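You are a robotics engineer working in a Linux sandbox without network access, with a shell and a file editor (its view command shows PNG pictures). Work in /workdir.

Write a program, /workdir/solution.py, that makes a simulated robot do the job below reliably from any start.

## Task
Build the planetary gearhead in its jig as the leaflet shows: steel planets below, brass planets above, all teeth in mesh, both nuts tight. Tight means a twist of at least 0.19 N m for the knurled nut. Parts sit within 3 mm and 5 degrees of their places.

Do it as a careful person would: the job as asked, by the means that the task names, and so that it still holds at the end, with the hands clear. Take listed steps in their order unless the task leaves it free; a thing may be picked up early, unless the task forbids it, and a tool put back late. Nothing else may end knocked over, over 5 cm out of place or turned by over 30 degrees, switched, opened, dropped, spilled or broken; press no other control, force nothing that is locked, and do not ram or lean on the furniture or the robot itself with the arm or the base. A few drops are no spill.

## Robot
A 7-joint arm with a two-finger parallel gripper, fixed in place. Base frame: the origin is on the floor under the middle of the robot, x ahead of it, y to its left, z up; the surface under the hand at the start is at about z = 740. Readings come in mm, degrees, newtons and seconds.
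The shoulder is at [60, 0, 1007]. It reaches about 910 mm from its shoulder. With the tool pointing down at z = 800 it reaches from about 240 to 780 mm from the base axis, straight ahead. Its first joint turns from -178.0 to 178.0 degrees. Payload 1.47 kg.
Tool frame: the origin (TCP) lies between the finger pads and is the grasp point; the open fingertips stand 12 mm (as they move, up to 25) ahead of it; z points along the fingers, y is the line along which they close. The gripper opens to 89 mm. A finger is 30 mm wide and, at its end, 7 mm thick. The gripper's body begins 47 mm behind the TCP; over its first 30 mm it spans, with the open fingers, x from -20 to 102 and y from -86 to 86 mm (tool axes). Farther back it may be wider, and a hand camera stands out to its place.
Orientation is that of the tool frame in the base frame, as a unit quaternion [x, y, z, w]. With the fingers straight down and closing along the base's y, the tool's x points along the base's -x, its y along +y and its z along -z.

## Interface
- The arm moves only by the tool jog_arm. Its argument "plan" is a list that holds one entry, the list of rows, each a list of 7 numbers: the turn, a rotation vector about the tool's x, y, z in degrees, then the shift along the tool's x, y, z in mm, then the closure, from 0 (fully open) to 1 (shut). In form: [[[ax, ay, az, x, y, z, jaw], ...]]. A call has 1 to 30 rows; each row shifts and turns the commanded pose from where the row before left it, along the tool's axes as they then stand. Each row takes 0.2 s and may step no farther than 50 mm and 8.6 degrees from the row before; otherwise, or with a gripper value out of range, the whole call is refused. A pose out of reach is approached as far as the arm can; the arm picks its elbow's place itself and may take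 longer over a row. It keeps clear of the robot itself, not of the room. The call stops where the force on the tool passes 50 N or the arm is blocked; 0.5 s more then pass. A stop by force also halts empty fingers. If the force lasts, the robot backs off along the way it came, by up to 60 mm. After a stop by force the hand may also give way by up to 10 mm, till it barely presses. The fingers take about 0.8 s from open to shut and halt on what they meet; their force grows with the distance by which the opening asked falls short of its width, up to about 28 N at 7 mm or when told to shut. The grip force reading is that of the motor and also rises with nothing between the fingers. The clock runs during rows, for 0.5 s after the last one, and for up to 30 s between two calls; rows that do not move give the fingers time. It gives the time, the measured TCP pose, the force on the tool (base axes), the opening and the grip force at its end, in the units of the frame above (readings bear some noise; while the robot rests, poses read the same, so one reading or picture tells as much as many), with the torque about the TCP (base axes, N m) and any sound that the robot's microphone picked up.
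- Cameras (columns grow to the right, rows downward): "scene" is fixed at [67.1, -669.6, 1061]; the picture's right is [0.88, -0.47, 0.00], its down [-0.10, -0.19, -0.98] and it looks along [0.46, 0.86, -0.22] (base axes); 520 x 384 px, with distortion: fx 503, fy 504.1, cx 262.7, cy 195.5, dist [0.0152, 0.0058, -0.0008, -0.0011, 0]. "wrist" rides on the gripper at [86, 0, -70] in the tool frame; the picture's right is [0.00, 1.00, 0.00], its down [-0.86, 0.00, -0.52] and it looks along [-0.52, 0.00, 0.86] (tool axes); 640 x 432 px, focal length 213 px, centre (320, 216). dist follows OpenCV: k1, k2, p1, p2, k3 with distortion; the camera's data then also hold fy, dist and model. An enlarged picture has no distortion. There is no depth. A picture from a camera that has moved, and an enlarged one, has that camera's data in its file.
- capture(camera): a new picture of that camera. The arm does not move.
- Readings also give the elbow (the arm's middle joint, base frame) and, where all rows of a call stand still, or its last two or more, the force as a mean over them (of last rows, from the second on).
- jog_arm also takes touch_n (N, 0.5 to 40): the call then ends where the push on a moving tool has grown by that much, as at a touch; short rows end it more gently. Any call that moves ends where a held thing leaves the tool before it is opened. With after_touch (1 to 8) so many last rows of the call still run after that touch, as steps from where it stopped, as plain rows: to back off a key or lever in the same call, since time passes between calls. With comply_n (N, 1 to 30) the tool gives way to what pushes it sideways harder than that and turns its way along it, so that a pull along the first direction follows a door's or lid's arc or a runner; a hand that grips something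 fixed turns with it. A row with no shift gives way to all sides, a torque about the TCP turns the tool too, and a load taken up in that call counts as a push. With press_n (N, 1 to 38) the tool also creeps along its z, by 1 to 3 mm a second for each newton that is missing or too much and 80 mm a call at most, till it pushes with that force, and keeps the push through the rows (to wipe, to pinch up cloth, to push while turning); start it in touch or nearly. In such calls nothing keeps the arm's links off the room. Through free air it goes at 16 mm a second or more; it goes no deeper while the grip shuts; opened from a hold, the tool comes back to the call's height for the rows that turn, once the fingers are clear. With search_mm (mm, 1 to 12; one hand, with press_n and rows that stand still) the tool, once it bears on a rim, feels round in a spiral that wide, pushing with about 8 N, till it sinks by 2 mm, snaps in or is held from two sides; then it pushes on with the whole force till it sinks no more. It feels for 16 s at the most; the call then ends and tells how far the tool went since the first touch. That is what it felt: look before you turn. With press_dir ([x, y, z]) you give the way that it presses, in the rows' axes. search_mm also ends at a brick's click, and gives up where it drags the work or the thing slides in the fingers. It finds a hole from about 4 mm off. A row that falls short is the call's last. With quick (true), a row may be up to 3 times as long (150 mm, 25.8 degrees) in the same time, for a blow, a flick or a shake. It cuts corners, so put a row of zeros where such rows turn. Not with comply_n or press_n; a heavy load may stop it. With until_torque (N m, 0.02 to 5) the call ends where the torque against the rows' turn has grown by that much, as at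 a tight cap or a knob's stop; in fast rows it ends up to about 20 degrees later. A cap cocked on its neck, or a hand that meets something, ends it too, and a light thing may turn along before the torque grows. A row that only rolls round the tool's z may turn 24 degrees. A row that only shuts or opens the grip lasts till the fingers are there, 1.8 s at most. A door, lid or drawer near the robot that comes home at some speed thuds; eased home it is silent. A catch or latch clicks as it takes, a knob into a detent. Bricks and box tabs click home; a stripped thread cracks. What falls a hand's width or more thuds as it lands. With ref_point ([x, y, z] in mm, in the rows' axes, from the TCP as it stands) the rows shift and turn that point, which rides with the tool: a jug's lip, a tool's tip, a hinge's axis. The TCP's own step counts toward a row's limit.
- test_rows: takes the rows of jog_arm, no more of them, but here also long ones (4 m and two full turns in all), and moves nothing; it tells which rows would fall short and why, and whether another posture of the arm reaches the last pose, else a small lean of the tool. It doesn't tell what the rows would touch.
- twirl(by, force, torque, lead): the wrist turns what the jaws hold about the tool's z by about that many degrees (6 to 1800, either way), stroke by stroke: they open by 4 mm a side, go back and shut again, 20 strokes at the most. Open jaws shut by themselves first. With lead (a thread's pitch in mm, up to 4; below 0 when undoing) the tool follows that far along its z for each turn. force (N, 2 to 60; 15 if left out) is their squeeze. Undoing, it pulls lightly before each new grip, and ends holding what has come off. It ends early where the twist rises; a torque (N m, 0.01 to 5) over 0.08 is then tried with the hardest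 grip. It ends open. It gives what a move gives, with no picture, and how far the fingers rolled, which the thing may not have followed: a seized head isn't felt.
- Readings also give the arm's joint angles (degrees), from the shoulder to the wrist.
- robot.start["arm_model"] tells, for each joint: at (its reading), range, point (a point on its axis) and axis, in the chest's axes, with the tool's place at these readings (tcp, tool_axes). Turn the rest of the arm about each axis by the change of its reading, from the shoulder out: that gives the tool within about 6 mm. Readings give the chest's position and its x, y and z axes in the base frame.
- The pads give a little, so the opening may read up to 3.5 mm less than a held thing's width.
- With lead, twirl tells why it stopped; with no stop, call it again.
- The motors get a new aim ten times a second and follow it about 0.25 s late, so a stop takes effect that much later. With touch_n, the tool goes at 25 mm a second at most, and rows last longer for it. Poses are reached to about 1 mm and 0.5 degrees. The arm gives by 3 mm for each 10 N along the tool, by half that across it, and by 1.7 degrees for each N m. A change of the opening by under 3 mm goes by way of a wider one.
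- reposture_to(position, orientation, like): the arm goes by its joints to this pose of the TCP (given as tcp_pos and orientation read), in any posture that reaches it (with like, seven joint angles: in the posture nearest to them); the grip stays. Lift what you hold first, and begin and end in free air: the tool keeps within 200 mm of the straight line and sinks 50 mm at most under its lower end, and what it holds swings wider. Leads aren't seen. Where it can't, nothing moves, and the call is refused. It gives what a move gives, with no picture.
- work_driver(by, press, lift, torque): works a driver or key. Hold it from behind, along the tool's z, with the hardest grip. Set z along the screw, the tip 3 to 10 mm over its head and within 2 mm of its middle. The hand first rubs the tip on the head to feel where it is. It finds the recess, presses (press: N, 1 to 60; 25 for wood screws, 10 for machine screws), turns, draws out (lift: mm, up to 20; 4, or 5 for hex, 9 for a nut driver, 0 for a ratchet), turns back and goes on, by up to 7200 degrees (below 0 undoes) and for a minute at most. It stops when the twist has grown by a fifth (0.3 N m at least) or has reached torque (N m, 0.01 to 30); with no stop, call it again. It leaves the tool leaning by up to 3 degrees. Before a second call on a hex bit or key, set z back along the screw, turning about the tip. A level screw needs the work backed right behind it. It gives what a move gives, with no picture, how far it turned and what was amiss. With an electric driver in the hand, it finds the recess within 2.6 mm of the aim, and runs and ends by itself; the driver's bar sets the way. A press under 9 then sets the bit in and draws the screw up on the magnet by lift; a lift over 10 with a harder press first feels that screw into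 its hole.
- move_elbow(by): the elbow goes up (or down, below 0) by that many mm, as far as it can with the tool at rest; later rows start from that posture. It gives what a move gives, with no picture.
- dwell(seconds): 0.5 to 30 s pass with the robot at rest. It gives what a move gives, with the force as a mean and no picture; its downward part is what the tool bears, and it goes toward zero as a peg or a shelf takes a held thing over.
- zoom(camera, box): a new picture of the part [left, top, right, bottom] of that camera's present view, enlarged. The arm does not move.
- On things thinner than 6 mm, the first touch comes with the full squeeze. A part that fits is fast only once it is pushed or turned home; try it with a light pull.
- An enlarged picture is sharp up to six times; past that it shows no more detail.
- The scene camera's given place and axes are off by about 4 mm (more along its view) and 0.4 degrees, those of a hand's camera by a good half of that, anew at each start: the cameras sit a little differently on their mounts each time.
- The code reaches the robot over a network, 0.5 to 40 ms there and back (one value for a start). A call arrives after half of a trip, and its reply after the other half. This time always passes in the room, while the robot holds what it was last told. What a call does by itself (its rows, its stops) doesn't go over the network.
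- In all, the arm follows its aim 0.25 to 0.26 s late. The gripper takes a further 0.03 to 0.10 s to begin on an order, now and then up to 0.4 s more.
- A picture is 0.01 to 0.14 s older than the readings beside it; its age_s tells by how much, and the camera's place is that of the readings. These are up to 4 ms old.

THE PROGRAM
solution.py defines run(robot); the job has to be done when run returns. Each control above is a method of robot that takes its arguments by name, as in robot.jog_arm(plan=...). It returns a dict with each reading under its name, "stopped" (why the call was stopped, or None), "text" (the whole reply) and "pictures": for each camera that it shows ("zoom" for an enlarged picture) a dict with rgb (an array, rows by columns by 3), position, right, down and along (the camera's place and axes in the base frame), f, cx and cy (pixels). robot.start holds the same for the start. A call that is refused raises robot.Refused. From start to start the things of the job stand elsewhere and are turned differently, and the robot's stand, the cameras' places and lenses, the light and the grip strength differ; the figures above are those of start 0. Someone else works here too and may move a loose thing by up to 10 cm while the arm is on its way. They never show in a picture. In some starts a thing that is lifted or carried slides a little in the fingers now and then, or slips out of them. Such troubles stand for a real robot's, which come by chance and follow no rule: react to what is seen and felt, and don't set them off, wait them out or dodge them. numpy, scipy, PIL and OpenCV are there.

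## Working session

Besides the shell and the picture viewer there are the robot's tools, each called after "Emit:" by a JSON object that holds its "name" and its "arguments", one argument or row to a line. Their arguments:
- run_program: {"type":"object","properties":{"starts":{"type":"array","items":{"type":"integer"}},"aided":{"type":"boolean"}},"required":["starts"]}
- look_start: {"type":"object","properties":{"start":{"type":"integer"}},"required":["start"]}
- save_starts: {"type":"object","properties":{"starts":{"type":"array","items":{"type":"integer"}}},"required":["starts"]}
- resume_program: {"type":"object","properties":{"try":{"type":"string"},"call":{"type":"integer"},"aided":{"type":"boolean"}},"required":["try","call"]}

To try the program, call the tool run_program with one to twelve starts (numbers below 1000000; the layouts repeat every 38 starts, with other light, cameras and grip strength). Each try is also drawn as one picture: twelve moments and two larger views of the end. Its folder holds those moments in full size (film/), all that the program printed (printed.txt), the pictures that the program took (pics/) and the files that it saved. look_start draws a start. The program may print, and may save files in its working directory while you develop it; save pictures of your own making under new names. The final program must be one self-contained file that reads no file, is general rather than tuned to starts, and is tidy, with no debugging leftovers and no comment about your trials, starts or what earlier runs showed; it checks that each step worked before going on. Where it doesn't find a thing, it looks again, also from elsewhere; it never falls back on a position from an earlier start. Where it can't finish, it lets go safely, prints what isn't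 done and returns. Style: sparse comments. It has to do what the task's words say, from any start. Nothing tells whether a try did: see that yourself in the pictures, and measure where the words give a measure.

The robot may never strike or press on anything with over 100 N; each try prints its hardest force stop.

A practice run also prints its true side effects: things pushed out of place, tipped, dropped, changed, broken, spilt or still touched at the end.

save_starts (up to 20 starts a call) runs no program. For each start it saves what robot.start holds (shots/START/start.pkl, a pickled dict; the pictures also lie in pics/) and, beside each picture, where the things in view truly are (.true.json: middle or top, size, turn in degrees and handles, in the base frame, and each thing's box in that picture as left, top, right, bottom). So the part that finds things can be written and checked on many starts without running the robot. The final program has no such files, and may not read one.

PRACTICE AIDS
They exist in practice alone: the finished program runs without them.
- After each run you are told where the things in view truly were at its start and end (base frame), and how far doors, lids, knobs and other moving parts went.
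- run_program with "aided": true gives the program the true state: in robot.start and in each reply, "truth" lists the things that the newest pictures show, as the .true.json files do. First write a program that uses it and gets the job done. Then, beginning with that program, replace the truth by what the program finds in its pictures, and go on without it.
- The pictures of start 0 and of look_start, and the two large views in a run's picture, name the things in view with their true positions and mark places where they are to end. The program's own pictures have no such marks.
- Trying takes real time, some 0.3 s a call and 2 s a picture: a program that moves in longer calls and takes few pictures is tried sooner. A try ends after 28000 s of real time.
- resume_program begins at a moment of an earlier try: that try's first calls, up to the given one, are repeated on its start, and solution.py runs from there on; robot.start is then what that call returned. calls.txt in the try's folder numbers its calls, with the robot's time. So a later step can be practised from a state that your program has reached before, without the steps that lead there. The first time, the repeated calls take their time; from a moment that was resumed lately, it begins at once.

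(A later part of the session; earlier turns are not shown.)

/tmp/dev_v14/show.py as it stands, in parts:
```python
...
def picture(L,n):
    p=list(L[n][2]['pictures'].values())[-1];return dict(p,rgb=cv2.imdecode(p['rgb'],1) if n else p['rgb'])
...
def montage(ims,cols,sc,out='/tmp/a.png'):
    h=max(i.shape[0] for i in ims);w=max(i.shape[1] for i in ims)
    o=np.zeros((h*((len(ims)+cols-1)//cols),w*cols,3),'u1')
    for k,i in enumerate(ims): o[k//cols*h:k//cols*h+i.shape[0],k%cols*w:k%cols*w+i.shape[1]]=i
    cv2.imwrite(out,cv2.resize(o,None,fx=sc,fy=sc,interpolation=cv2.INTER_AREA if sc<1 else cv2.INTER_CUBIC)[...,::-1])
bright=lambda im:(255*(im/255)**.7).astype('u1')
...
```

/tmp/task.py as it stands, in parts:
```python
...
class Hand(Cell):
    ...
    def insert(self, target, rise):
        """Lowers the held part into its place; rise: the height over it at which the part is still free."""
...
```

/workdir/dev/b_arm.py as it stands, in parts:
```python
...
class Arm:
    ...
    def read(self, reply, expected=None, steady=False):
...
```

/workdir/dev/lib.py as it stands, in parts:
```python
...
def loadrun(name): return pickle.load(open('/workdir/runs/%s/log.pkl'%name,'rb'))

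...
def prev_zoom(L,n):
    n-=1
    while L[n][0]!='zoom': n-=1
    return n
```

```bash
cd /workdir; sed -n 1,345p dev/c_task.py
```

```text
# ---------------------------------------------------------------- the work cell

THINGS = PARTS + (STAND,)
FOOT = SHOULDER * [1, 1, 0] + UP * BENCH_Z


def risk(room):
    return float(np.exp(-room / 2.0))


def near(points, centre, radius=150.0):
    return points[np.linalg.norm((points - centre)[:, :2], axis=1) < radius]


def apart(a, b):
    return float(np.linalg.norm((a - b)[:2]))


class Cell:
    """Keeps track of the things on the bench and moves the hand among them."""

    def __init__(self, robot):
        self.robot, self.arm, self.ground = robot, Arm(robot), Ground()
        self.jig = None
        self.loose, self.built, self.memory = [], [], []
        self.part = self.hold = self.lost = None
        self.turns = itertools.cycle((90, -90, 0))

    @property
    def bench(self):
        return self.jig.p[2] if self.jig else BENCH_Z

    @property
    def stud_top(self):
        return self.bench + 26 + HOUSING.height

    def obstacles(self, *without):
        return np.vstack([self.ground.tall] + [p.tops for p in self.loose + self.built if p not in without])

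    def safe_height(self, aims, floor=0.0):
        arm, opening = self.arm, OPEN * (1 - self.arm.jaw)
        boxes = hand_boxes(0, max(opening, arm.gap))
        boxes[0, 4] = tip_ahead(min(opening, arm.gap) if self.part is None else arm.gap)
        if self.part:
            body = self.hold.pose.apply(np.vstack([self.part.kind.tops, self.part.kind.tops * [1, 1, 0]]))
            boxes = np.vstack([boxes, [body[:, 0].min() - 3, body[:, 0].max() + 3, -1,
                                       np.abs(body[:, 1]).max() + 3, body[:, 2].max() + 1]])
        points, z = self.obstacles(), self.bench + floor + boxes[:, 4].max() + 16
        for aim in aims:
            local = near(points, aim.p, 200)
            while clearance(aim.at_height(z), boxes, local) < 12 and z < BENCH_Z + 320:
                z += 5
        return z

    def check_grip(self):
        arm, part = self.arm, self.part
        if part:
            part.pose = arm.pose * self.hold.pose
        if part and arm.gap < self.hold.width - 2.5:
            arm.run(arm.still(4))
            if arm.gap > 2.5:
                raise Trouble(f'the {part.kind.label} has shifted in the fingers')
            self.lost, self.part = part, None
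            raise Trouble(f'the {part.kind.label} slipped out of the fingers')

    def travel(self, aim):
        """Goes up, across over all that is or may have been put in the way, and down to the aim."""
        arm = self.arm
        way = apart(aim.p, arm.aim.p)
        floor = max([p.kind.height for p in self.loose] + [0]) if way > 60 else 0
        count = int(way / 15 + abs(aim.heading - arm.aim.heading) / 10) + 2
        z = self.safe_height([arm.aim.toward(aim, t) for t in np.linspace(0, 1, count)], floor)
        arm.move(*[a.at_height(max(z, a.p[2])).pulled_in() for a in (arm.aim, aim)], aim)
        self.check_grip()
        if np.linalg.norm(arm.pose.p - aim.p) > 12:
            raise Trouble(f'the arm fell short of its aim ({arm.stopped})')

    def rise(self):
        """Goes up and draws in, clear of everything."""
        arm, turn = self.arm, azimuth(self.arm.aim.p)
        z = max(self.safe_height([arm.aim]), arm.aim.p[2], self.stud_top + 40)
        heading = turn + np.clip(arm.aim.heading - turn, -120, 120)
        arm.move(arm.aim.at_height(z).pulled_in(), Aim(FOOT + polar(450, turn, 290), heading))

    def view_from(self, point, heading, height, back=0.0, side=0.0, roll=0.0):
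        if abs(self.arm.joints[2]) > 32 and not self.part:
            self.rise()
            self.arm.unwind(self.arm.aim)
            note('unwound', self.arm.joints)
        aim = Aim([0, 0, 0], heading, polar(roll, heading))
        eye = point + rot(aim.lean) @ rot_z(heading) @ [back, side, height]
        aim = aim.shifted(eye - aim.R @ CAMERA).pulled_in()
        while self.safe_height([aim]) > BENCH_Z + 200 and aim.stretch() > 500:
            aim = aim.shifted(polar(-15, azimuth(aim.p)))
        self.travel(aim.at_height(max(aim.p[2], self.safe_height([aim]))).pulled_in())

    def two_views(self, point, height, radius, turn=0.0):
        heading = azimuth(point) + wrap(np.clip(self.arm.aim.heading - azimuth(point), -120, 120) + turn, 241)
        first, views = np.sign((self.arm.pose.p - point) @ polar(1, heading + 90)) or 1, []
        for side in (first, -first):
            self.view_from(point, heading, height, 0.5 * radius, 0.22 * height * side)
            views.append(self.arm.look(point, radius))
        return views

    def sweep(self):
        """Pictures of the whole bench, each time with the hand turned another way."""
        views, turn = [], next(self.turns)
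        for bearing in np.linspace(45, -45, 7) * (1 if self.arm.pose.p[1] > 0 else -1):
            aim = Aim([0, 0, 0], bearing + turn)
            aim = aim.shifted(FOOT + polar(540, bearing, 330) + polar(50, bearing + turn) - aim.R @ CAMERA)
            if not views:
                if self.jig:
                    self.rise()
                self.arm.unwind(aim)
            if np.linalg.norm(self.arm.pose.p - aim.p) > 10:
                self.travel(aim)
            views += [self.arm.look(FOOT + polar(r, bearing), 145) for r in (395, 690)]
        self.ground.add(views)
        return views

    def find_jig(self):
        """Finds the jig and, on its locators, the error of the camera's mount; then all loose things."""
        for _ in range(3):
            views = self.sweep()
            found = sort_out(recognise(views, [JIG], BENCH_Z), views, {JIG: 1}, lambda p: p.fit)
            if not found:
                continue
            guess, close = found[0].pose, []
            top = guess.apply(UP * JIG_TOP)
            self.loose = [Part(HOUSING, guess.shifted([x, y, 0])) for x in (-90, 0, 90) for y in (-90, 0, 90)]
            for heading, *place in ((90, 175, 0, 0, 0), (90, 190, 86, 0, 20), (135, 260, 60, 0, 0),
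                                    (30, 185, 40, 0, -20), (-30, 185, 40, 0, 20), (-90, 175, 0, 0, 0),
                                    (-135, 260, 100, 0, 0), (-90, 190, 86, 0, -20)):
                self.view_from(top, heading, *place)
                close.append(self.arm.look(top, 62))
            guess = judge(Part(JIG, guess), close[:1], reaches=(5, 3, 2, 1.2)).pose
            jig, mount, count, error = calibrate(close, guess, np.zeros(6))
            note('jig', jig.p, jig.yaw, mount, count, error)
            self.loose = []
            if count >= 12 and error < 0.3:
                self.jig, self.arm.mount, self.built = jig, mount, [Part(JIG, jig)]
                for view in views:
                    view.correct(mount)
                return self.take_stock(views)
            self.rise()
        raise Trouble('the jig was not found')

    def missing(self, kind):
        return kind.count - sum(p.kind is kind for p in self.loose + self.built + [self.part] if p)

    def rank(self, part):
        """The fit, raised or lowered by what close looks at that spot have shown."""
        credit = sum(c for kind, face, c in self.memory if kind is part.kind and np.linalg.norm(face - part.face) < 8)
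        return min(part.fit, 1.0) + 0.1 * part.fit + float(np.clip(credit, -0.6, 0.4))

    def take_stock(self, views, wanted=None):
        """Brings the list of loose things up to date with a sweep, or with a close pair of views."""
        close = len(views) == 2
        counts = {k: k.count - sum(p.kind is k for p in self.built + [self.part] if p) for k in THINGS}
        kinds = [k for k in THINGS if counts[k] > 0]
        unseen = [p for p in self.loose if (close or p.astray) and not (close and all(shows(v, p) for v in views))]
        expected = [p for p in self.loose if p not in unseen]

        def choose(guesses):
            free = [p for p in guesses if not any(
                apart(p.face, q.face) < 150 and q.clashes(p, min(views, key=lambda v: apart(v.camera.p, p.face)))
                for q in self.built)]
            self.loose = sort_out(free + unseen, views, counts, lambda p: self.rank(p) - 0.3 * (p in unseen))
            return guesses

        guesses = choose(recognise(views, kinds, self.bench, [judge(p, views) for p in expected]))
        doubtful = [k for k in kinds if sum(p.kind is k and (p.fit > 0.65 or p in unseen) for p in self.loose) < counts[k]]
        if doubtful:
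            guesses = choose(recognise(views, doubtful, self.bench + 8, guesses, True))
        if wanted and close and self.missing(wanted):
            choose(guesses + recognise_raised(views, wanted, self.bench))
        if close:
            seen = [p for p in self.loose if p not in unseen]
            self.memory += [(p.kind, p.face, 0.3) for p in seen if p.fit > 0.8]
            self.memory += [(p.kind, p.face, -0.4) for p in expected
                            if not any(q.kind is p.kind and apart(p.face, q.face) < 8 for q in seen)]
        note('stock', len(self.loose), [k.name for k in doubtful], ' '.join('%s %.2f%s' % (p.kind.name[:3], p.fit, '*' * p.astray) for p in self.loose if p not in unseen))
        for p in self.loose:
            if p not in unseen and close:
                keep_fit('stock', p.kind.name, views[-1], p.pose)

    def search(self, kind):
        """Looks for a missing part where it was lost, then on the jig, then all over the bench."""
        spots = [self.lost.pose.p] if self.lost else []
        self.lost = None
        for spot in spots + [self.jig.p]:
            height = 70 if apart(spot, self.jig.p) < 60 else 0
            self.take_stock(self.two_views(np.r_[spot[:2], self.bench + height], 240, 100), kind)
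            if not self.missing(kind):
                return
        self.take_stock(self.sweep(), kind)

    def locate(self, kind):
        """A freshly seen loose part of that kind; one that has gone astray comes first."""
        def choose(parts):
            return max(parts, key=lambda p: 999 * p.astray + 200 * min(p.fit, 0.8) - apart(p.pose.p, self.jig.p))

        for attempt in range(6):
            if self.lost or not any(p.kind is kind for p in self.loose):
                self.search(kind)
            parts = [p for p in self.loose if p.kind is kind]
            if parts:
                views = self.two_views(choose(parts).pose.p, 250, 85, 70 * (attempt > 0))
                self.ground.add(views)
                self.take_stock(views, kind)
                parts = [p for p in self.loose if p.kind is kind and all(shows(v, p) for v in views)]
                if parts:
                    return choose(parts)
        raise Lost(f'no {kind.label} was found')

    def free_spot(self, part):
        spots = np.array([FOOT + polar(r, a) for r in range(360, 640, 20) for a in range(-42, 43, 3)])
        spots = spots[spots[:, 0] > 400]
        points = self.obstacles()[:, :2]
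        room = np.array([np.linalg.norm(points - s[:2], axis=1).min() for s in spots]) - part.kind.radius
        best = spots[np.argmax(np.minimum(room, 55) - 0.04 * np.linalg.norm(spots - part.pose.p, axis=1))]
        return np.r_[best[:2], self.bench]


# ---------------------------------------------------------------- handling

class Hand(Cell):
    """Picks parts up and puts them in place."""

    def place_costs(self, kind, target, offset, points, slack):
        boxes, out = hand_boxes(kind.width, kind.width + slack), {}
        for heading in kind.grips:
            aim = Aim.of(target * grip_of(kind, heading, offset))
            if aim.in_reach():
                out[heading] = (risk(clearance(aim, boxes, points)) + 0.004 * abs(offset)
                                + 2e-4 * abs(aim.heading - azimuth(aim.p)))
        return out

    def pick_cost(self, part, grip, points, width):
        aim, boxes = Aim.of(part.pose * grip), hand_boxes(width, width + 8)
        if not (aim.in_reach() and aim.backed(25).in_reach()) or lowest(aim, boxes) < self.bench + 0.3:
            return np.inf
        return risk(clearance(aim, boxes, points) - 2) + 2e-4 * abs(aim.heading - azimuth(aim.p))

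    def direct_grip(self, part, target, slack):
        """The grip that suits both the part's place and its target, that target turned to suit, and the pick's cost."""
        kind, points, options = part.kind, self.obstacles(part), []
        here, there = near(points, part.pose.p), near(points, target.p)
        for offset in (0, 3, -3, 6, -6) if kind in (STEEL, BRASS) else (0,):
            places = self.place_costs(kind, target, offset, there, slack)
            for heading in kind.grips:
                pick = self.pick_cost(part, grip_of(kind, heading, offset), here, kind.width)
                pick += 0.004 * abs(wrap(heading, 180)) * (kind.period == 180)
                options += [(pick + cost, cost - min(places.values()) + pick, heading, offset, h - heading)
                            for h, cost in places.items() if (h - heading) % kind.period == 0]
        total, avoidable, heading, offset, turn = min(options)
        note('plan', kind.name, total, avoidable, heading, offset, turn)
        return grip_of(kind, heading, offset), target * upright([0, 0, 0], turn), avoidable

    def any_grip(self, part, points):
        """The best grip for just moving the part, its width and its cost; the hand leans to reach far."""
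        kind, options = part.kind, []
        holds = [(None, kind.width, kind.grips)]
        if kind is HOUSING:
            holds += [(np.array([s * STUD, 0, 52.0]), 5, ANY) for s in (1, -1)]
        if kind in (RING, COVER):
            holds = [(None, kind.width, kind.grips + either_end(45, -45))]
        for (at, width, headings), lean in itertools.product(holds, range(0, 36, 4)):
            for heading in headings if at is not None or kind is not HOUSING or not lean else ():
                if lean and abs(wrap(part.pose.yaw + heading - azimuth(part.pose.p))) > 65:
                    continue
                grip = grip_of(kind, heading, 0, lean, at, width)
                own = points if at is None else np.vstack([points, part.pose.apply(-at * [1, 1, 0] + UP * 95)])
                cost = self.pick_cost(part, grip, own, width) + 0.01 * lean
                options.append((cost, len(options), grip, width))
        cost, _, grip, width = min(options)
        return grip, width, cost

    def make_room(self, part):
        """Moves the part to a free spot within reach, or first a neighbour that is in the fingers' way."""
        def best(p, *without):
            return self.any_grip(p, near(self.obstacles(p, *without), p.pose.p, 220))

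        options = [(best(part)[2], part)]
        if options[0][0] > 1.0:
            others = [p for p in self.loose if p is not part and p.kind is not STAND
                      and apart(p.pose.p, part.pose.p) < p.kind.radius + part.kind.radius + 45]
            options += [(best(p)[2] + best(part, p)[2] + 0.3, p) for p in others]
        cost, part = min(options, key=lambda option: option[0])
        grip, width, _ = best(part)
        note('make room', part.kind.name, cost, grip.heading, grip.lean, width)
        if not np.isfinite(cost):
            raise Trouble(f'the {part.kind.label} is out of reach')
        self.pick(part, grip, width)
        self.set_down()

    def look_at(self, part):
        kind = part.kind
        if kind is SUN:
            return self.arm.look(part.pose.apply(UP * 21), 17)
        return self.arm.look(part.face, kind.radius + 5)

    def pick(self, part, grip, width):
        arm, kind = self.arm, part.kind
        rise = 52.0 if width < 10 else kind.height - kind.tip + 10
        arm.jaw = 1 - (width + 8) / OPEN
        self.travel(Aim.of(part.pose * grip).backed(rise))
        view, old = self.look_at(part), part.pose
        pose, _ = refine(kind.shape, [view], best_of(kind.shape, [view], shifted([old], 2, 0.5), 0.2))
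        fit = crispness(kind.shape, view, pose) / kind.usual
        keep_fit('before', kind.name, view, pose)
        note('before', kind.name, pose.p, pose.p - old.p, wrap(pose.yaw - old.yaw), 'fit', fit)
        if fit < 0.4:
            raise Trouble(f'the {kind.label} is no longer where it was')
        part.pose = Pose(pose.p, old.R) if kind is NUT else pose
        aim = Aim.of(part.pose * grip)
        arm.settle(aim.backed(min(rise, 25)))
        arm.glide(aim, touch_n=5)
        if np.linalg.norm(arm.pose.p - aim.p) > 3.5:
            arm.glide(aim.backed(rise))
            raise Trouble(f'the fingers met something beside the {kind.label}')
        arm.set_gap(0)
        note('gripped', arm.pose.p - aim.p, arm.gap, arm.force)
        if abs(arm.gap - width) > 3:
            arm.set_gap(max(width, arm.gap) + 8)
            arm.glide(aim.backed(rise))
            raise Trouble(f'the grip on the {kind.label} failed')
        view = self.look_at(part)
        self.loose.remove(part)
        self.part, self.hold = part, Hold(part, view, arm.gap)
        keep_fit('hand', kind.name, view, view.tool * self.hold.pose)
        note('hold', kind.name, self.hold.pose.p - (view.tool.inverse() * part.pose).p, self.hold.crisp / kind.usual)
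        self.lift()

    def lift(self):
        """Draws the held part up gently: off the bench, or out of the stack and off the studs."""
        arm = self.arm
        self.check_grip()
        foot = self.part.pose.p
        by = self.stud_top + 3 - foot[2] if self.built[1:] and apart(foot, self.jig.p) < 60 else 15
        if by > 1:
            arm.glide(arm.aim.shifted(UP * by), step=8, comply=30 if by == 15 else 3)
            self.check_grip()

    def in_hand(self):
```

```bash
cd /workdir; sed -n 345,650p dev/c_task.py
```

```text
    def in_hand(self):
        """Measures whether the part has slid or tipped in the fingers."""
        self.check_grip()
        view, old = self.look_at(self.part), self.hold.pose
        tipped = self.hold.update(view)
        keep_fit('hand', self.part.kind.name, view, view.tool * self.hold.pose)
        note('hand', self.part.kind.name, self.hold.pose.p - old.p, rotvec(self.hold.pose.R @ old.R.T), 'crisp', crispness(self.hold.shape, view, view.tool * self.hold.pose) / self.hold.crisp, 'gap', self.arm.gap)
        if tipped > 6:
            raise Trouble(f'the {self.part.kind.label} has tipped in the fingers')

    def tool_for(self, pose):
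        return Aim.of(pose * self.hold.pose.inverse())

    def height_over(self, target):
        self.check_grip()
        return self.part.pose.p[2] - target.p[2]

    def release(self, slack):
        arm, part = self.arm, self.part
        if arm.gap < 2.5:
            self.check_grip()
        if arm.force[2] > 2.5:
            arm.glide(arm.aim.shifted(UP * 0.25 * arm.force[2]))
        arm.set_gap(arm.gap + slack)
        self.part = None
        arm.glide(arm.aim.backed(20), step=7)
        return part

    def set_down(self):
        """Puts the held part on a free spot of the bench, feeling for it."""
        arm, part = self.arm, self.part
        self.hold.width = arm.gap
        self.lift()
        for _ in range(3):
            spot = self.free_spot(part)
            turn = np.clip(arm.aim.heading - azimuth(arm.aim.p), -120, 120) + azimuth(spot) - arm.aim.heading
            target = upright(spot, part.pose.yaw + turn)
            aim = self.tool_for(target)
            self.travel(aim.shifted(UP * 40))
            arm.glide(aim.shifted(-UP * 10), step=4, touch_n=3)
            note('set down', self.height_over(target), spot)
            if self.height_over(target) < 9:
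                break
            self.take_stock(self.two_views(spot, 250, 85))
        self.loose.append(Part(self.release(8).kind, target))

    def fetch(self, kind, target, slack):
        """Picks up a part of that kind; returns the target, turned to suit the grip."""
        for moves_left in (2, 1, 0):
            part = self.locate(kind)
            grip, turned_target, cost = self.direct_grip(part, target, slack)
            if cost < 1.0 or (np.isfinite(cost) and not moves_left):
                self.pick(part, grip, kind.width)
                return turned_target
            self.make_room(part)
        raise Trouble(f'the {kind.label} could not be gripped')

    def feel_in(self, target):
        """From a stop short of the seat: gives way to the chamfers under a light push, then feels round."""
        arm = self.arm
        for options in ({'comply_n': 1}, {'search_mm': 2}):
            height = self.height_over(target)
            if 'search_mm' in options and apart(self.part.pose.p, target.p) > 0.8:
                above = self.tool_for(target.shifted(UP * (height + 3)))
                arm.glide(arm.aim.shifted(UP * 3))
                arm.settle(above)
                arm.glide(above.shifted(-UP * (height + 8)), step=2, comply=2, touch_n=4)
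            for _ in range(4):
                if self.height_over(target) < 1.8:
                    return self.in_hand()
                height = self.height_over(target)
                arm.press(6, 2 if 'search_mm' in options else 10, **options)
                note('press', options, self.height_over(target), self.part.pose.p - target.p, arm.force, arm.stopped[17:50])
                if self.height_over(target) > height - 2 and arm.force[2] > 3:
                    break
                options = {'comply_n': 1}

    def insert(self, target, rise):
        """Lowers the held part into its place; rise: the height over it at which the part is still free."""
        arm, kind = self.arm, self.part.kind
        for twist in (0, 0, 12) if kind in (MIDDLE, SUN) else (0, 0):
            place = target * upright([0, 0, 0], twist)
            clear = max(rise, self.stud_top + 3 - kind.face - place.p[2]) if self.built[1:] else rise
            self.travel(self.tool_for(place.shifted(UP * clear)))
            self.in_hand()
            above = self.tool_for(place.shifted(UP * rise))
            arm.settle(above)
            note('above', arm.pose.p - above.p, above.lean)
            arm.glide(above.shifted(-UP * (rise + 5)), step=3, comply=2, touch_n=5)
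            note('insert', kind.name, self.height_over(place), self.part.pose.p - place.p, arm.force, arm.stopped[17:50])
            if self.height_over(place) > 1.8:
                self.feel_in(place)
            if self.height_over(place) < 3.0 and apart(self.part.pose.p, place.p) < 5:
                return
            self.lift()
        raise Trouble(f'the {kind.label} would not go in')


# ---------------------------------------------------------------- the job

THREAD = 5.3
TIGHT = 0.205


class Job(Hand):
    def __init__(self, robot):
        super().__init__(robot)
        self.base = self.carrier = None
        self.planets = {}

    def level(self, z, turn=0.0):
        return self.base * upright(UP * z, turn)

    def pin_pose(self, i):
        """Where a planet goes, turned so that its teeth will meet those of the ring."""
        carrier, turn = self.carrier, self.carrier.pose.yaw - self.base.yaw
        return upright(carrier.pose.apply(polar(PIN_RADIUS, 120 * i, carrier.kind.face)), self.base.yaw - 2 * turn)

    def sun_pose(self, z):
        """The place between the planets, turned so that the teeth meet their gaps."""
        poses = [p.pose for p in self.planets.values()]
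        middle = np.mean([p.p for p in poses], axis=0)
        turns = [2 * np.degrees(np.arctan2(*(p.p - middle)[1::-1])) - p.yaw + 15 for p in poses]
        turn = np.degrees(np.angle(np.exp(12j * np.radians(turns)).sum())) / 12
        note('sun pose', middle - self.base.p, wrap(np.array(turns) - self.base.yaw, 30))
        return upright([*middle[:2], self.base.p[2] + z], turn)

    def middle_pose(self):
        pose = self.sun_pose(8.6)
        return upright(pose.p, self.base.yaw + 21 + wrap(pose.yaw - 15 - self.base.yaw - 21, 30))

    def measure_stage(self, views, *pins):
        """The top carrier and its planets, which turn and shift a little whenever they are touched."""
        carrier = self.carrier
        shape = carrier_shape(carrier.kind.face, [*self.planets, *pins])
        seed = upright([*self.base.p[:2], carrier.pose.p[2]], carrier.pose.yaw)
        pose = best_of(shape, views, shifted(turned(seed, 9, 1.5), 2, 0.4), 0.16)
        pose, fit = refine(shape, views, pose, (50, 50, 0.3, 1, 1, 50), (0.5, 0.35, 0.35))
        if fit > 0.25:
            carrier.pose = Pose([*pose.p[:2], carrier.pose.p[2]], pose.R)
        keep_fit('stage', carrier.kind.name, views[-1], carrier.pose)
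        for i, planet in self.planets.items():
            pose = best_of(planet.kind.shape, views, turned(self.pin_pose(i), 15, 2))
            planet.pose = refine(planet.kind.shape, views, pose, STANDING, (0.5, 0.35))[0]
            keep_fit('stage', planet.kind.name, views[-1], planet.pose)
        note('stage', carrier.face - self.base.p, 'yaw', carrier.pose.yaw - self.base.yaw, 'tilt', carrier.pose.tilt, 'fit', fit)

    def view_stack(self, z, turn=0.0):
        return self.two_views(np.r_[self.jig.p[:2], z], 175, 50 + 6 * (z > self.stud_top), turn)

    def inspect(self, kind, target):
        """The part as seen in its place, or None; a nut counts anywhere on its thread."""
        low, high = (-THREAD - 3.5, 3.0) if kind is NUT else (-3.5, 2.0)
        for turn in (0, 90):
            views = self.view_stack(target.p[2] + kind.face, turn)
            if kind in (STEEL, BRASS):
                self.measure_stage(views, min(range(3), key=lambda i: apart(self.pin_pose(i).p, target.p)))
            elif kind is RING:
                self.measure_stage(views)
            pose = target
            for span, step, heights in ((2.4, 0.4, [0]), (1.2, 0.4, np.arange(low + 0.5, 12))):
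                spins = turned(pose, min(kind.period / 2, 15 if kind.period < 180 else 2), 2)
                poses = [p.shifted(UP * z) for p in shifted([pose], span, step) for z in heights]
                pose = best_of(kind.shape, views, poses, 0.2)
                pose = best_of(kind.shape, views, [Pose(pose.p, p.R) for p in spins])
            sigma = (50, 50, 50, 1, 1, 50) if kind.period < 120 else FREE
            part = judge(Part(kind, pose), views, sigma, (0.8, 0.5, 0.35, 0.35))
            off = part.pose.p - target.p
            keep_fit('placed', kind.name, views[-1], part.pose)
            note('inspect', kind.name, off, 'yaw', wrap(part.pose.yaw - target.yaw), 'tilt', part.pose.tilt, 'fit', part.fit)
            if part.fit > 0.55 and low < off[2] < high and apart(off, 0) < 4 and part.pose.tilt < 4.5:
                return part
        return None

    def recover(self):
        """Frees the hand after a mishap."""
        for _ in range(3):
            try:
                return self.set_down() if self.part else None
            except Trouble as trouble:
                note('TROUBLE', trouble)
        self.lost = self.release(8) if self.part else self.lost

    def put(self, kind, place, rise, slack=6):
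        """Fetches a part and puts it where place() says."""
        for attempt in range(6):
            try:
                if attempt and self.carrier and kind not in (COVER, NUT) and not self.lost:
                    self.measure_stage(self.view_stack(self.carrier.face[2] + 12, 90))
                target = self.fetch(kind, place(), slack)
                self.insert(target, rise)
                screwed = kind is NUT and self.screw(target)
                self.lost = self.release(slack)
                self.built.append(self.lost)
                try:
                    part = Part(kind, target) if screwed else self.inspect(kind, target)
                finally:
                    self.built.pop()
                if part:
                    self.lost = None
                    self.built.append(part)
                    return part
                note('TROUBLE not seen in place')
            except Trouble as trouble:
                note('TROUBLE', trouble)
                self.robot.capture(camera='scene')
                self.recover()
        raise Lost(f'the {kind.label} is not in its place')

    def stage(self, carrier, kind):
        """Puts three planets on the carrier, in the order that leaves the fingers most room."""
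        def cost(order):
            total, points = 0.0, near(self.obstacles(), carrier.face, 130)
            for i in order:
                target = self.pin_pose(i)
                total += min(min(self.place_costs(kind, target, d, points, 4).values()) for d in (0, 3, -3, 6, -6))
                points = np.vstack([points, target.apply(kind.tops)])
            return total

        self.carrier, self.planets = carrier, {}
        for i in min(itertools.permutations(range(3)), key=cost):
            self.planets[i] = self.put(kind, lambda: self.pin_pose(i), 16, 4)

    def thread_top(self, side):
        return self.base * upright([side * STUD, 0, 53.3 + THREAD])

    def around(self, nut):
        """The hand upright about a nut, turned about as it is."""
        turn = azimuth(nut.p)
        heading = turn + np.clip(self.arm.aim.heading - turn, -ROLL_LIMIT, ROLL_LIMIT)
        return Aim(nut.p + grip_of(NUT, 0).p, heading)

    def twirl(self, by):
        arm = self.arm
        arm.read(self.robot.twirl(by=by, force=15, torque=0.28, lead=float(np.sign(by))))
        arm.jaw = 1.0 if arm.gap < NUT.width + 3 else 1 - arm.gap / OPEN
        note('twirl', arm.pose.p - self.base.p, arm.gap, arm.reply['text'].split('chest axes')[1].split('\n')[1:])
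        return arm.reply['fingers rolled']

    def screw(self, nut):
        """Turns the nut between the fingers down till it stops; returns the twist that was reached."""
        arm, rolled = self.arm, 0.0
        if self.part:
            arm.press(5, 6, comply_n=1)
        for _ in range(6):
            rolled += abs(self.twirl(1800))
            slip = re.search(r'about ([\d.]+) N m', arm.stopped)
            if arm.stopped:
                return float(slip[1]) if slip else 0.28 * ('torque asked' in arm.stopped)
            aim = self.around(nut).at_height(max(nut.p[2] - rolled / 360, self.base.p[2] + 53.3) + grip_of(NUT, 0).p[2])
            if np.linalg.norm(aim.p - arm.pose.p) > 1.5:
                arm.settle(aim)
        return 0.0

    def tighten(self, side):
        """Makes sure that the nut is down on the cover and tight; one that has jammed high is first backed off."""
        arm, top = self.arm, self.thread_top(side)
        for _ in range(4):
            nut = self.inspect(NUT, top)
            high = nut is not None and nut.pose.p[2] > top.p[2] - THREAD + 2
            place = top if high else top.shifted(-UP * THREAD)
            arm.jaw = 1 - (NUT.width + 10) / OPEN
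            self.travel(self.around(place).backed(25))
            arm.settle(self.around(place).backed(15))
            arm.glide(self.around(place), touch_n=5)
            if high:
                self.twirl(-400)
                if arm.jaw == 1.0:
                    arm.press(5, 10, comply_n=1)
            twist = self.screw(place)
            arm.set_gap(NUT.width + 12)
            arm.glide(arm.aim.backed(20), step=7)
            if twist >= TIGHT and not high:
                return
        raise Lost('a nut is not tight')

    def build(self):
        self.find_jig()
        housing = self.put(HOUSING, lambda: self.jig.shifted(UP * 26), 22)
        self.base = upright(housing.pose.apply(UP * 28), housing.pose.yaw)
        self.stage(self.put(OUTPUT, lambda: self.level(-44.0, 24), 49), STEEL)
        self.put(RING, lambda: self.level(0), 72)
        self.stage(self.put(MIDDLE, self.middle_pose, 17), BRASS)
        self.put(RING, lambda: self.level(21.5), 51)
        self.put(SUN, lambda: self.sun_pose(29), 17)
        self.put(COVER, lambda: self.level(43), 29)
        for side in (1, -1)[:NUTS]:
            self.put(NUT, lambda: self.thread_top(side), 14, 0)
        for side in (1, -1)[:NUTS]:
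            self.tighten(side)


NUTS = 2


def run(robot):
    job = Job(robot)
    try:
        job.build()
    except (Trouble, Lost, robot.Refused) as trouble:
        job.recover()
        left = [k.label for k in PARTS if sum(p.kind is k for p in job.built) < k.count]
        print(f'Not finished: {trouble}. Not built in: {", ".join(left) or "nothing"}. The nuts are not tight.')
    job.rise()
```

```bash
cd /workdir; cat dev/t5.py; ls runs; for r in runs/015_*; do echo $r; grep -c . $r/printed.txt; grep -n "TROUBLE" $r/printed.txt; done
```

```text
NAMES = {'output housing': (HOUSING, 0), 'output carrier': (OUTPUT, 90), 'middle carrier': (MIDDLE, 90), 'sun gear': (SUN, 15),
         'steel planet gear': (STEEL, 0), 'brass planet gear': (BRASS, 0), 'toothed ring': (RING, 0), 'input cover': (COVER, 0), 'knurled nut': (NUT, 0)}


class Trial(Job):
    def measure_stage(self, views, *pins):
        pass

    def truths(self, kind, scene=True):
        reply = self.robot.capture(camera='scene') if scene else self.arm.reply
        return [t for t in reply['truth'] if t['name'] in NAMES and NAMES[t['name']][0] is kind]

    def nut_state(self, top):
        t = min(self.truths(NUT, False), key=lambda t: apart(np.array(t['centre']), top.p))
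        return t['yaw'], t['centre'][2]

    def manual(self, top, depth, steps=8):
        arm = self.arm
        place = top.shifted(-UP * (THREAD + depth))
        arm.set_gap(NUT.width + 10)
        aim = Aim(self.around(place).p, azimuth(top.p) + 40)
        arm.settle(aim)
        arm.set_gap(0)
        out = []
        for _ in range(steps):
            arm.run([[0, 0, 5, 0, 0, 0, 1]] + arm.still(2))
            out.append((arm.reply['moment'][2], self.nut_state(top)[0]))
        note('manual', depth, out, arm.force, arm.gap, arm.reply['gripper_force'])
        arm.set_gap(NUT.width + 10)
        note('opened', arm.reply['moment'], self.nut_state(top))

    def spin(self, top, **k):
        self.arm.read(self.robot.twirl(**k))
        self.arm.jaw = 1 - self.arm.gap / OPEN
        note('twirl', k, self.nut_state(top), self.arm.reply['t'], self.arm.reply['text'].split('chest axes')[1].split('\n')[1:])
        return self.arm.stopped

    def nuts(self):
        arm = self.arm
        housing = self.put(HOUSING, lambda: self.jig.shifted(UP * 26), 22)
        self.base = upright(housing.pose.apply(UP * 28), housing.pose.yaw)
        self.put(RING, lambda: self.level(0), 72)
        self.put(RING, lambda: self.level(21.5), 51)
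        self.put(COVER, lambda: self.level(43), 29)
        for side, force in ((1, 15), (-1, 6)):
            top = self.thread_top(side)
            for _ in range(3):
                try:
                    self.insert(self.fetch(NUT, top, 8), 14)
                    break
                except Trouble as trouble:
                    note('TROUBLE', trouble)
                    self.recover()
            arm.press(5, 6, comply_n=1)
            self.look_at(self.part)
            self.built.append(Part(NUT, top.shifted(-UP * THREAD)))
            self.part = None
            note('start', self.nut_state(top))
            for _ in range(4):
                if self.spin(top, by=1800, force=force, torque=0.28 if side == 1 else 0.12, lead=1.0):
                    break
            self.manual(top, 0)
            self.manual(top, 0)
            self.manual(top, 6)
            for roll, count in ((6, 10), (20, 3)):
                arm.settle(Aim(arm.aim.p, azimuth(top.p) + 40))
                arm.set_gap(0)
                arm.run([[0, 0, roll, 0, 0, 0, 1]] * count, until_torque=0.22)
                note('until', roll, arm.reply['moment'], arm.pose.heading - azimuth(top.p) - 40, self.nut_state(top), arm.stopped)
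                arm.set_gap(NUT.width + 10)
            self.spin(top, by=200, force=60, torque=0.4, lead=1.0)
            self.manual(top, 3)
            arm.glide(arm.aim.backed(25), step=7)

    def drops(self):
        arm, rng = self.arm, np.random.default_rng(int(self.jig.p[0] + 7 * self.jig.p[1]) % 9999)
        for kind in (SUN, OUTPUT, STEEL, NUT, MIDDLE, BRASS, STEEL, BRASS, NUT, STEEL, BRASS, RING, COVER, HOUSING, RING):
            for attempt in range(3):
                try:
                    parts = [p for p in self.loose if p.kind is kind and not p.astray]
                    if not parts:
                        break
                    part = min(parts, key=lambda p: apart(p.pose.p, self.jig.p))
                    grip, width, cost = self.any_grip(part, near(self.obstacles(part), part.pose.p, 220))
                    if cost > 3:
                        part.astray = True
                        continue
                    self.pick(part, grip, width)
                    others = self.truths(kind)
                    site = self.free_spot(part)
                    if rng.random() < 0.35:
                        things = [p for p in self.loose + self.built if p.kind in (STAND, JIG, RING, COVER) and apart(p.pose.p, FOOT) < 620]
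                        thing = things[rng.integers(len(things))]
                        site = thing.pose.apply(np.r_[rng.uniform(-1, 1, 2) * [45, 30] - [40 * (thing.kind is STAND), 0], 0])
                    lean = (0, 35, 60)[attempt]
                    aim = Aim(site, azimuth(site), polar(-lean, azimuth(site) + 90))
                    height = (rng.choice([45, 70, 120]) if not attempt else 70) + (self.hold.pose.p[2])
                    aim = aim.at_height(self.bench + height)
                    aim = aim.at_height(max(aim.p[2], self.safe_height([aim]) + (20 if lean else 0)))
                    self.travel(aim)
                    step = arm.aim.R.T @ polar(20, rng.uniform(0, 360))
                    height = self.part.pose.p[2] - self.bench
                    site = self.part.pose.p
                    arm.jaw = 1 - (arm.gap + 20) / OPEN
                    self.part = None
                    arm.run([[0, 0, 0, *step, 1]] + [[0, 0, 0, *step, arm.jaw]] * 2 + arm.still(8))
                    arm.move(Aim(arm.aim.p + UP * 50, arm.aim.heading))
                    arm.look(site * [1, 1, 0] + UP * self.bench, 200)
                    now = [t for t in self.truths(kind) if not any(t['centre'] == o['centre'] for o in others)]
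                    if not now:
                        note('DROP gone', kind.name)
                        break
                    t = min(now, key=lambda t: apart(np.array(t['centre']), site))
                    centre = np.array(t['centre'])
                    foot = centre[2] - t['size'][2] / 2
                    astray = t['tilt'] > 3 or foot > self.bench + 2
                    note('DROP', kind.name, 'lean', lean, 'height', height, 'moved', apart(centre, site), t['centre'], 'tilt', t['tilt'], 'yaw', t['yaw'], astray)
                    self.loose.append(Part(kind, upright([*centre[:2], max(foot, self.bench)], t['yaw'] + NAMES[t['name']][1]), 1.0, astray))
                    if astray:
                        if apart(centre, FOOT) < 800 and centre[2] > 700:
                            point = centre + np.r_[rng.uniform(-8, 8, 2), 0]
                            views = self.two_views(point, 190, kind.radius + 35) + self.two_views(point, 190, kind.radius + 35, 90)
                            keep_fit('drop', kind.name, views[-1], upright(centre, t['tilt']))
                        break
                except Trouble as trouble:
                    note('TROUBLE', trouble)
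                    if self.part:
                        self.recover()
        for _ in range(2):
            views = self.sweep()
            keep_fit('sweep', 'jig', views[-1], self.jig)


def run(robot):
    job = Trial(robot)
    job.find_jig()
    if apart(job.jig.p, np.array([640, 100, 0])) < 5 and any(p.pose.p[0] > 850 for p in job.loose):
        job.nuts()
    else:
        job.drops()
    job.rise()


001_start0
003_start0
004_start0
005_start0
006_start0
007_start0
008_start0
009_start0
010_start0
011_start0
012_start0
012_start1
012_start10
012_start11
012_start2
012_start3
012_start4
012_start5
012_start6
012_start7
012_start8
012_start9
013_start0
014_start0
014_start1
014_start6
014_start9
015_start3
015_start5
015_start6
015_start8
016_start0
016_start13
016_start6
016_start9
runs/015_start3
41
19:[77] TROUBLE the output carrier slipped out of the fingers
runs/015_start5
208
147:[353] TROUBLE the input cover is no longer where it was
164:[380] TROUBLE the input cover would not go in
runs/015_start6
239
149:[381] TROUBLE the input cover slipped out of the fingers
172:[441] TROUBLE the knurled nut slipped out of the fingers
181:[480] TROUBLE the knurled nut is no longer where it was
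186:[487] TROUBLE the knurled nut is no longer where it was
191:[494] TROUBLE the knurled nut is no longer where it was
196:[501] TROUBLE the knurled nut is no longer where it was
219:[575] TROUBLE the knurled nut slipped out of the fingers
runs/015_start8
217
52:[146] TROUBLE the steel planet is no longer where it was
161:[392] TROUBLE the input cover slipped out of the fingers
```

```bash
cd /workdir; cat dev/show.py | head -40; grep -h DROP runs/016_start{0,9,13}/printed.txt | cut -c1-170
```

```text
# usage: show.py run_dir [cols scale] [tags or call numbers...]  -> /tmp/a.png with overlays
import sys,pickle
exec(open('/workdir/dev/a_vision.py').read())
def load(run):
    import glob
    d=glob.glob('/workdir/runs/%s*'%run)[0]
    return pickle.load(open(d+'/log.pkl','rb'))
def picture(L,n):
    p=list(L[n][2]['pictures'].values())[-1];return dict(p,rgb=cv2.imdecode(p['rgb'],1) if n else p['rgb'])
def overlay(im,v,kind,pose,col=(255,0,0)):
    P,_,_=SHAPES[kind].seen_from(pose.inverse().apply(v.camera.p))
    for q in v.project(pose.apply(P)): cv2.circle(im,tuple(int(x) for x in np.round(q*16)),10,col,-1,cv2.LINE_AA,4)
def montage(ims,cols,sc,out='/tmp/a.png'):
    h=max(i.shape[0] for i in ims);w=max(i.shape[1] for i in ims)
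    o=np.zeros((h*((len(ims)+cols-1)//cols),w*cols,3),'u1')
    for k,i in enumerate(ims): o[k//cols*h:k//cols*h+i.shape[0],k%cols*w:k%cols*w+i.shape[1]]=i
    cv2.imwrite(out,cv2.resize(o,None,fx=sc,fy=sc,interpolation=cv2.INTER_AREA if sc<1 else cv2.INTER_CUBIC)[...,::-1])
bright=lambda im:(255*(im/255)**.7).astype('u1')
if __name__=='__main__':
    L,F=load(sys.argv[1]);cols,sc=int(sys.argv[2]),float(sys.argv[3]);sel=sys.argv[4:]
    ns=[n for n in range(1,len(L)) if not isinstance(L[n][2],str) and L[n][2]['pictures']]
    def want(n):
        for s in sel:
            if s[0].isdigit():
                a=[int(x) for x in s.split('-')]
                if a[0]<=n<=a[-1]: return True
            elif any(f[2]==n and s in f[0]+' '+f[1] for f in F): return True
        return not sel
    ims=[]
    for n in filter(want,ns):
        p=picture(L,n);im=bright(p['rgb']);v=View(p,np.zeros(6));t=str(n)
        for f in F:
            if f[2]==n:
                v.camera=Pose(f[3],f[4]);overlay(im,v,f[1],Pose(f[5],f[6]));t+=' '+f[0]+' '+f[1]
        if im.shape[1]==640 and p['f']>220: im=im[:,80:560].copy()
        cv2.putText(im,t[:40],(4,18),0,.6,(255,255,0),2);ims.append(im)
    print(len(ims));montage(ims,cols,sc)
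[56] DROP sun lean 0 height 71.52 moved 27.76 [441.0, 127.0, 756.0] tilt 0 yaw -115.0 False
[69] DROP sun lean 35 height 78.08 moved 54.72 [382.0, 151.0, 749.0] tilt 101 yaw -53.0 True
[92] DROP output lean 0 height 65.49 moved 26.59 [542.0, 260.0, 796.0] tilt 0 yaw -94.0 True
[113] DROP steel lean 0 height 71.34 moved 29.61 [661.0, 7.0, 746.0] tilt 0 yaw 78.0 False
[126] DROP steel lean 35 height 74.82 moved 48.64 [718.0, -11.0, 746.0] tilt 180 yaw 121.0 True
[150] DROP nut lean 0 height 120.41 moved 39.92 [611.0, -216.0, 753.0] tilt 90 yaw -41.0 True
[173] DROP middle lean 0 height 69.8 moved 23.91 [573.0, -278.0, 756.0] tilt 0 yaw -44.0 False
[186] DROP middle lean 35 height 75.58 moved 85.6 [682.0, -332.0, 756.0] tilt 180 yaw -177.0 True
[207] DROP brass lean 0 height 119.33 moved 43.08 [620.0, 162.0, 750.0] tilt 90 yaw 80.0 True
[228] DROP steel lean 0 height 68.19 moved 14.25 [665.0, -74.0, 746.0] tilt 0 yaw -57.0 False
[241] DROP steel lean 35 height 75.94 moved 26.74 [535.0, 208.0, 770.0] tilt 0 yaw -19.0 True
[264] DROP brass lean 0 height 70.22 moved 28.32 [652.0, -115.0, 746.0] tilt 0 yaw -24.0 False
[279] DROP brass lean 35 height 75.25 moved 139.07 [358.0, -129.0, 750.0] tilt 90 yaw -103.0 True
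[304] DROP nut lean 0 height 120.12 moved 35.55 [541.0, -245.0, 750.0] tilt 0 yaw 104.0 False
[317] DROP nut lean 35 height 75.92 moved 67.65 [497.0, -232.0, 750.0] tilt 180 yaw -5.0 True
[342] DROP steel lean 0 height 69.13 moved 116.2 [464.0, 7.0, 746.0] tilt 180 yaw -29.0 True
[364] DROP brass lean 0 height 68.55 moved 35.48 [667.0, -164.0, 746.0] tilt 0 yaw -117.0 False
[378] DROP brass lean 35 height 72.84 moved 47.54 [400.0, -154.0, 746.0] tilt 180 yaw 19.0 True
[402] DROP ring lean 0 height 43.77 moved 57.93 [693.0, -135.0, 751.0] tilt 0 yaw 16.0 False
[417] DROP ring lean 35 height 76.17 moved 57.01 [407.0, -374.0, 751.0] tilt 0 yaw -84.0 False
[430] DROP ring lean 60 height 101.19 moved 66.68 [453.0, -492.0, 751.0] tilt 0 yaw -14.0 False
[444] DROP cover lean 0 height 44.2 moved 33.17 [496.0, -140.0, 746.0] tilt 0 yaw -37.0 False
[457] DROP cover lean 35 height 73.96 moved 26.99 [530.0, -102.0, 746.0] tilt 0 yaw -40.0 False
[470] DROP cover lean 60 height 97.63 moved 43.36 [359.0, -401.0, 757.0] tilt 23 yaw -66.0 True
[493] DROP housing lean 0 height 44.93 moved 65.92 [473.0, -393.0, 785.0] tilt 46 yaw 142.0 True
[514] DROP ring lean 35 height 75.05 moved 59.03 [595.0, -144.0, 751.0] tilt 0 yaw 13.0 False
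[528] DROP ring lean 60 height 80.9 moved 9.94 [553.0, -136.0, 751.0] tilt 0 yaw 7.0 False
[54] DROP sun lean 0 height 70.32 moved 24.93 [429.0, 73.0, 756.0] tilt 0 yaw 56.0 False
[68] DROP sun lean 35 height 77.28 moved 69.89 [405.0, 163.0, 749.0] tilt 101 yaw 133.0 True
[91] DROP output lean 0 height 45.28 moved 25.03 [468.0, 260.0, 772.0] tilt 0 yaw -86.0 False
[104] DROP output lean 35 height 83.15 moved 51.29 [356.0, 58.0, 760.0] tilt 85 yaw -81.0 True
[127] DROP steel lean 0 height 44.57 moved 29.96 [464.0, -54.0, 746.0] tilt 0 yaw -51.0 False
[140] DROP steel lean 35 height 74.89 moved 27.45 [476.0, -16.0, 746.0] tilt 0 yaw -28.0 False
[154] DROP steel lean 60 height 83.08 moved 42.98 [493.0, -65.0, 750.0] tilt 90 yaw -75.0 True
[179] DROP nut lean 0 height 44.36 moved 65.54 [615.0, -135.0, 750.0] tilt 180 yaw 27.0 True
[206] DROP brass lean 0 height 70.2 moved 35.02 [371.0, 29.0, 746.0] tilt 0 yaw -95.0 False
[219] DROP brass lean 35 height 76.32 moved 30.87 [454.0, -96.0, 746.0] tilt 0 yaw 25.0 False
[252] DROP nut lean 0 height 70.15 moved 22.96 [452.0, -337.0, 753.0] tilt 90 yaw -62.0 True
[275] DROP steel lean 0 height 63.96 moved 34.14 [349.0, 25.0, 746.0] tilt 0 yaw -69.0 False
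[290] DROP steel lean 60 height 84.43 moved 39.24 [553.0, -238.0, 750.0] tilt 90 yaw -122.0 True
[313] DROP brass lean 35 height 81.52 moved 83.85 [500.0, -11.0, 746.0] tilt 180 yaw 171.0 True
[336] DROP ring lean 0 height 69.91 moved 27.86 [470.0, -177.0, 751.0] tilt 0 yaw 111.0 False
[350] DROP ring lean 35 height 75.28 moved 13.38 [402.0, 293.0, 751.0] tilt 0 yaw 6.0 False
[364] DROP ring lean 60 height 129.73 moved 86.48 [491.0, 63.0, 751.0] tilt 0 yaw -168.0 False
[380] DROP ring lean 0 height 69.5 moved 23.46 [458.0, 270.0, 762.0] tilt 24 yaw -143.0 True
[52] DROP sun lean 0 height 44.88 moved 26.02 [639.0, -15.0, 757.0] tilt 0 yaw -142.0 False
[65] DROP sun lean 35 height 77.6 moved 49.14 [573.0, 195.0, 749.0] tilt 101 yaw -92.0 True
[90] DROP output lean 0 height 119.78 moved 26.83 [440.0, 50.0, 765.0] tilt 72 yaw -22.0 True
[111] DROP steel lean 0 height 44.88 moved 24.5 [505.0, 301.0, 770.0] tilt 0 yaw 17.0 True
[132] DROP nut lean 0 height 119.09 moved 47.04 [471.0, 145.0, 753.0] tilt 90 yaw 143.0 True
[156] DROP middle lean 0 height 120.48 moved 141.25 [426.0, -43.0, 758.0] tilt 134 yaw -127.0 True
[187] DROP steel lean 0 height 69.89 moved 26.87 [536.0, 54.0, 754.0] tilt 0 yaw 145.0 True
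[214] DROP nut lean 0 height 120.48 moved 47.72 [621.0, -177.0, 750.0] tilt 180 yaw -101.0 True
[235] DROP steel lean 0 height 70.95 moved 30.64 [466.0, 125.0, 746.0] tilt 0 yaw -180.0 False
[254] DROP ring lean 0 height 121.04 moved 43.81 [638.0, -85.0, 751.0] tilt 0 yaw -9.0 False
[267] DROP ring lean 35 height 88.43 moved 40.07 [472.0, 266.0, 771.0] tilt 30 yaw 39.0 True
[291] DROP housing lean 0 height 45.99 moved 21.09 [469.0, 445.0, 788.0] tilt 0 yaw -44.0 False
[304] DROP housing lean 35 height 83.47 moved 25.05 [551.0, 468.0, 788.0] tilt 0 yaw -15.0 False
[317] DROP housing lean 60 height 126.05 moved 40.33 [638.0, 455.0, 770.0] tilt 90 yaw -80.0 True
```

```bash
cd /workdir; grep -v "^\[.*\] \(stock\|before\|gripped\|hold\|hand\|plan\|above\|insert\|inspect\)" runs/016_start6/printed.txt | cut -c1-420
```

```text
[23] unwound [39.1, -5.9, 2.0, 113.1, 0.2, 72.7, -94.1]
[37] unwound [17.9, -5.5, -0.2, 112.8, 0.2, 72.8, 107.6]
[41] jig [640.1   99.54 740.34] -90.08 [ 2.15  1.2  -0.61  0.08 -0.01 -0.1 ] 28 0.1
[69] TROUBLE the toothed ring is no longer where it was
[87] TROUBLE the toothed ring slipped out of the fingers
[96] unwound [11.7, -5.4, 1.7, 112.8, 0.2, 72.6, -17.6]
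[122] unwound [-38.7, -5.6, -2.4, 112.9, -0.2, 72.7, 94.3]
[151] make room ring 0.12 0.0 [ -0. -12.   0.] 60
[162] set down -0.17 [ 658.87 -160.47  740.34]
[215] make room nut 0.08 15.0 [ 2.07 -7.73  0.  ] 25
[225] set down 0.04 [523.64 124.23 740.34]
[244] start (172.0, 863.0)
[245] twirl {'by': 1800, 'force': 15, 'torque': 0.28, 'lead': 1.0} (172.0, 860.0) 473.9 ['fingers rolled: 1080.0', 'strokes: 7']
[246] twirl {'by': 1800, 'force': 15, 'torque': 0.28, 'lead': 1.0} (5.0, 857.0) 533.5 ['fingers rolled: 890.0', 'strokes: 6']
[247] twirl {'by': 1800, 'force': 15, 'torque': 0.28, 'lead': 1.0} (138.0, 857.0) 569.0 ['fingers rolled: 245.0', 'strokes: 4', 'stopped: it turns too hard, or the strokes slip, at about 0.26 N m']
[260] manual 0 [(0.13, 137.0), (0.1, 137.0), (0.12, 137.0), (0.09, 137.0), (0.18, 136.0), (0.08, 136.0), (0.09, 136.0), (0.11, 136.0)] [ 2.4  -1.03  0.15] 24.8 22.7
[261] opened [0.03, 0.01, -0.03] (136.0, 857.0)
[272] manual 0 [(0.11, 136.0), (0.1, 135.0), (0.12, 135.0), (0.14, 135.0), (0.1, 135.0), (0.13, 135.0), (0.09, 135.0), (0.11, 134.0)] [ 1.88 -1.36  0.1 ] 24.5 22.6
[273] opened [0.0, 0.0, 0.02] (135.0, 857.0)
[285] manual 6 [(0.16, 134.0), (0.1, 134.0), (0.06, 134.0), (0.11, 134.0), (0.14, 133.0), (0.06, 133.0), (0.15, 133.0), (0.1, 133.0)] [ 0.48 -1.29 -1.19] 24.7 22.6
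[286] opened [-0.01, 0.02, 0.0] (133.0, 857.0)
[290] until 6 [-0.06, 0.02, -0.11] -24.13 (134.0, 857.0) stopped in row 6: the torque grew by the amount asked; the commanded pose is now the measured one
[294] until 20 [0.02, 0.04, 0.08] -59.52 (132.0, 857.0) 
[296] twirl {'by': 200, 'force': 60, 'torque': 0.4, 'lead': 1.0} (131.0, 857.0) 658.0 ['fingers rolled: 200.0', 'strokes: 3']
[308] manual 3 [(0.13, 131.0), (0.14, 131.0), (0.17, 131.0), (0.12, 131.0), (0.14, 130.0), (0.16, 130.0), (0.16, 130.0), (0.11, 130.0)] [-0.28 -0.64 -0.12] 24.9 23.0
[309] opened [-0.01, 0.0, 0.03] (130.0, 857.0)
[328] press {'comply_n': 1} -0.37 [-0.12 -0.93 -0.37] [-1.46 -0.41  4.11] 
[331] start (143.0, 863.0)
[332] twirl {'by': 1800, 'force': 6, 'torque': 0.12, 'lead': 1.0} (134.0, 860.0) 764.2 ['fingers rolled: 1090.0', 'strokes: 7']
[333] twirl {'by': 1800, 'force': 6, 'torque': 0.12, 'lead': 1.0} (133.0, 857.0) 840.1 ['fingers rolled: 1031.0', 'strokes: 8', 'stopped: the twist at the wrist rose to the torque asked for']
[347] manual 0 [(0.04, 128.0), (0.11, 126.0), (0.08, 125.0), (0.09, 125.0), (0.14, 125.0), (0.1, 124.0), (0.09, 124.0), (0.07, 124.0)] [ 0.34 -2.88  0.01] 24.7 22.8
[348] opened [0.01, 0.01, -0.01] (124.0, 857.0)
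[359] manual 0 [(0.09, 124.0), (0.12, 121.0), (0.09, 119.0), (0.06, 119.0), (0.07, 119.0), (0.14, 118.0), (0.11, 118.0), (0.13, 118.0)] [ 0.89 -2.13 -0.03] 24.8 22.8
[360] opened [-0.01, -0.01, -0.02] (118.0, 857.0)
[371] manual 6 [(0.06, 118.0), (0.15, 118.0), (0.13, 117.0), (0.13, 117.0), (0.08, 117.0), (0.09, 117.0), (0.09, 116.0), (0.16, 116.0)] [ 0.97 -2.08 -0.16] 24.7 23.0
[372] opened [-0.01, 0.02, 0.01] (116.0, 857.0)
[376] until 6 [0.02, -0.02, -0.09] -14.47 (117.0, 857.0) stopped in row 3: the torque grew by the amount asked; the commanded pose is now the measured one
[380] until 20 [0.03, 0.01, -0.13] -19.2 (117.0, 857.0) stopped in row 3: the torque grew by the amount asked; the commanded pose is now the measured one
[382] twirl {'by': 200, 'force': 60, 'torque': 0.4, 'lead': 1.0} (111.0, 857.0) 919.9 ['fingers rolled: 200.0', 'strokes: 2']
[396] manual 3 [(0.09, 111.0), (0.09, 111.0), (0.13, 111.0), (0.15, 111.0), (0.12, 110.0), (0.06, 110.0), (0.16, 110.0), (0.12, 110.0)] [ 0.1  -0.92  0.17] 24.9 23.3
[397] opened [0.02, -0.02, 0.0] (110.0, 857.0)
real 1906 s, cpu 155
```

```bash
cd /workdir; cat > /tmp/s.py <<'E'
exec(open('/workdir/dev/lib.py').read())
ims=[]
for r in ('016_start0','016_start9','016_start13'):
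    L,F=loadrun(r)
    f=[f for f in F if f[0]=='sweep'][0]
    ns=[f[2]]
    while len(ns)<14: ns.insert(0,prev_zoom(L,ns[0]))
    for n in ns[4:10:2]+[ns[7]]:
        ims.append(bright(picture(L,n)['rgb']))
montage(ims,4,0.7)
E
python3 /tmp/s.py
```

```text
(no output)
```

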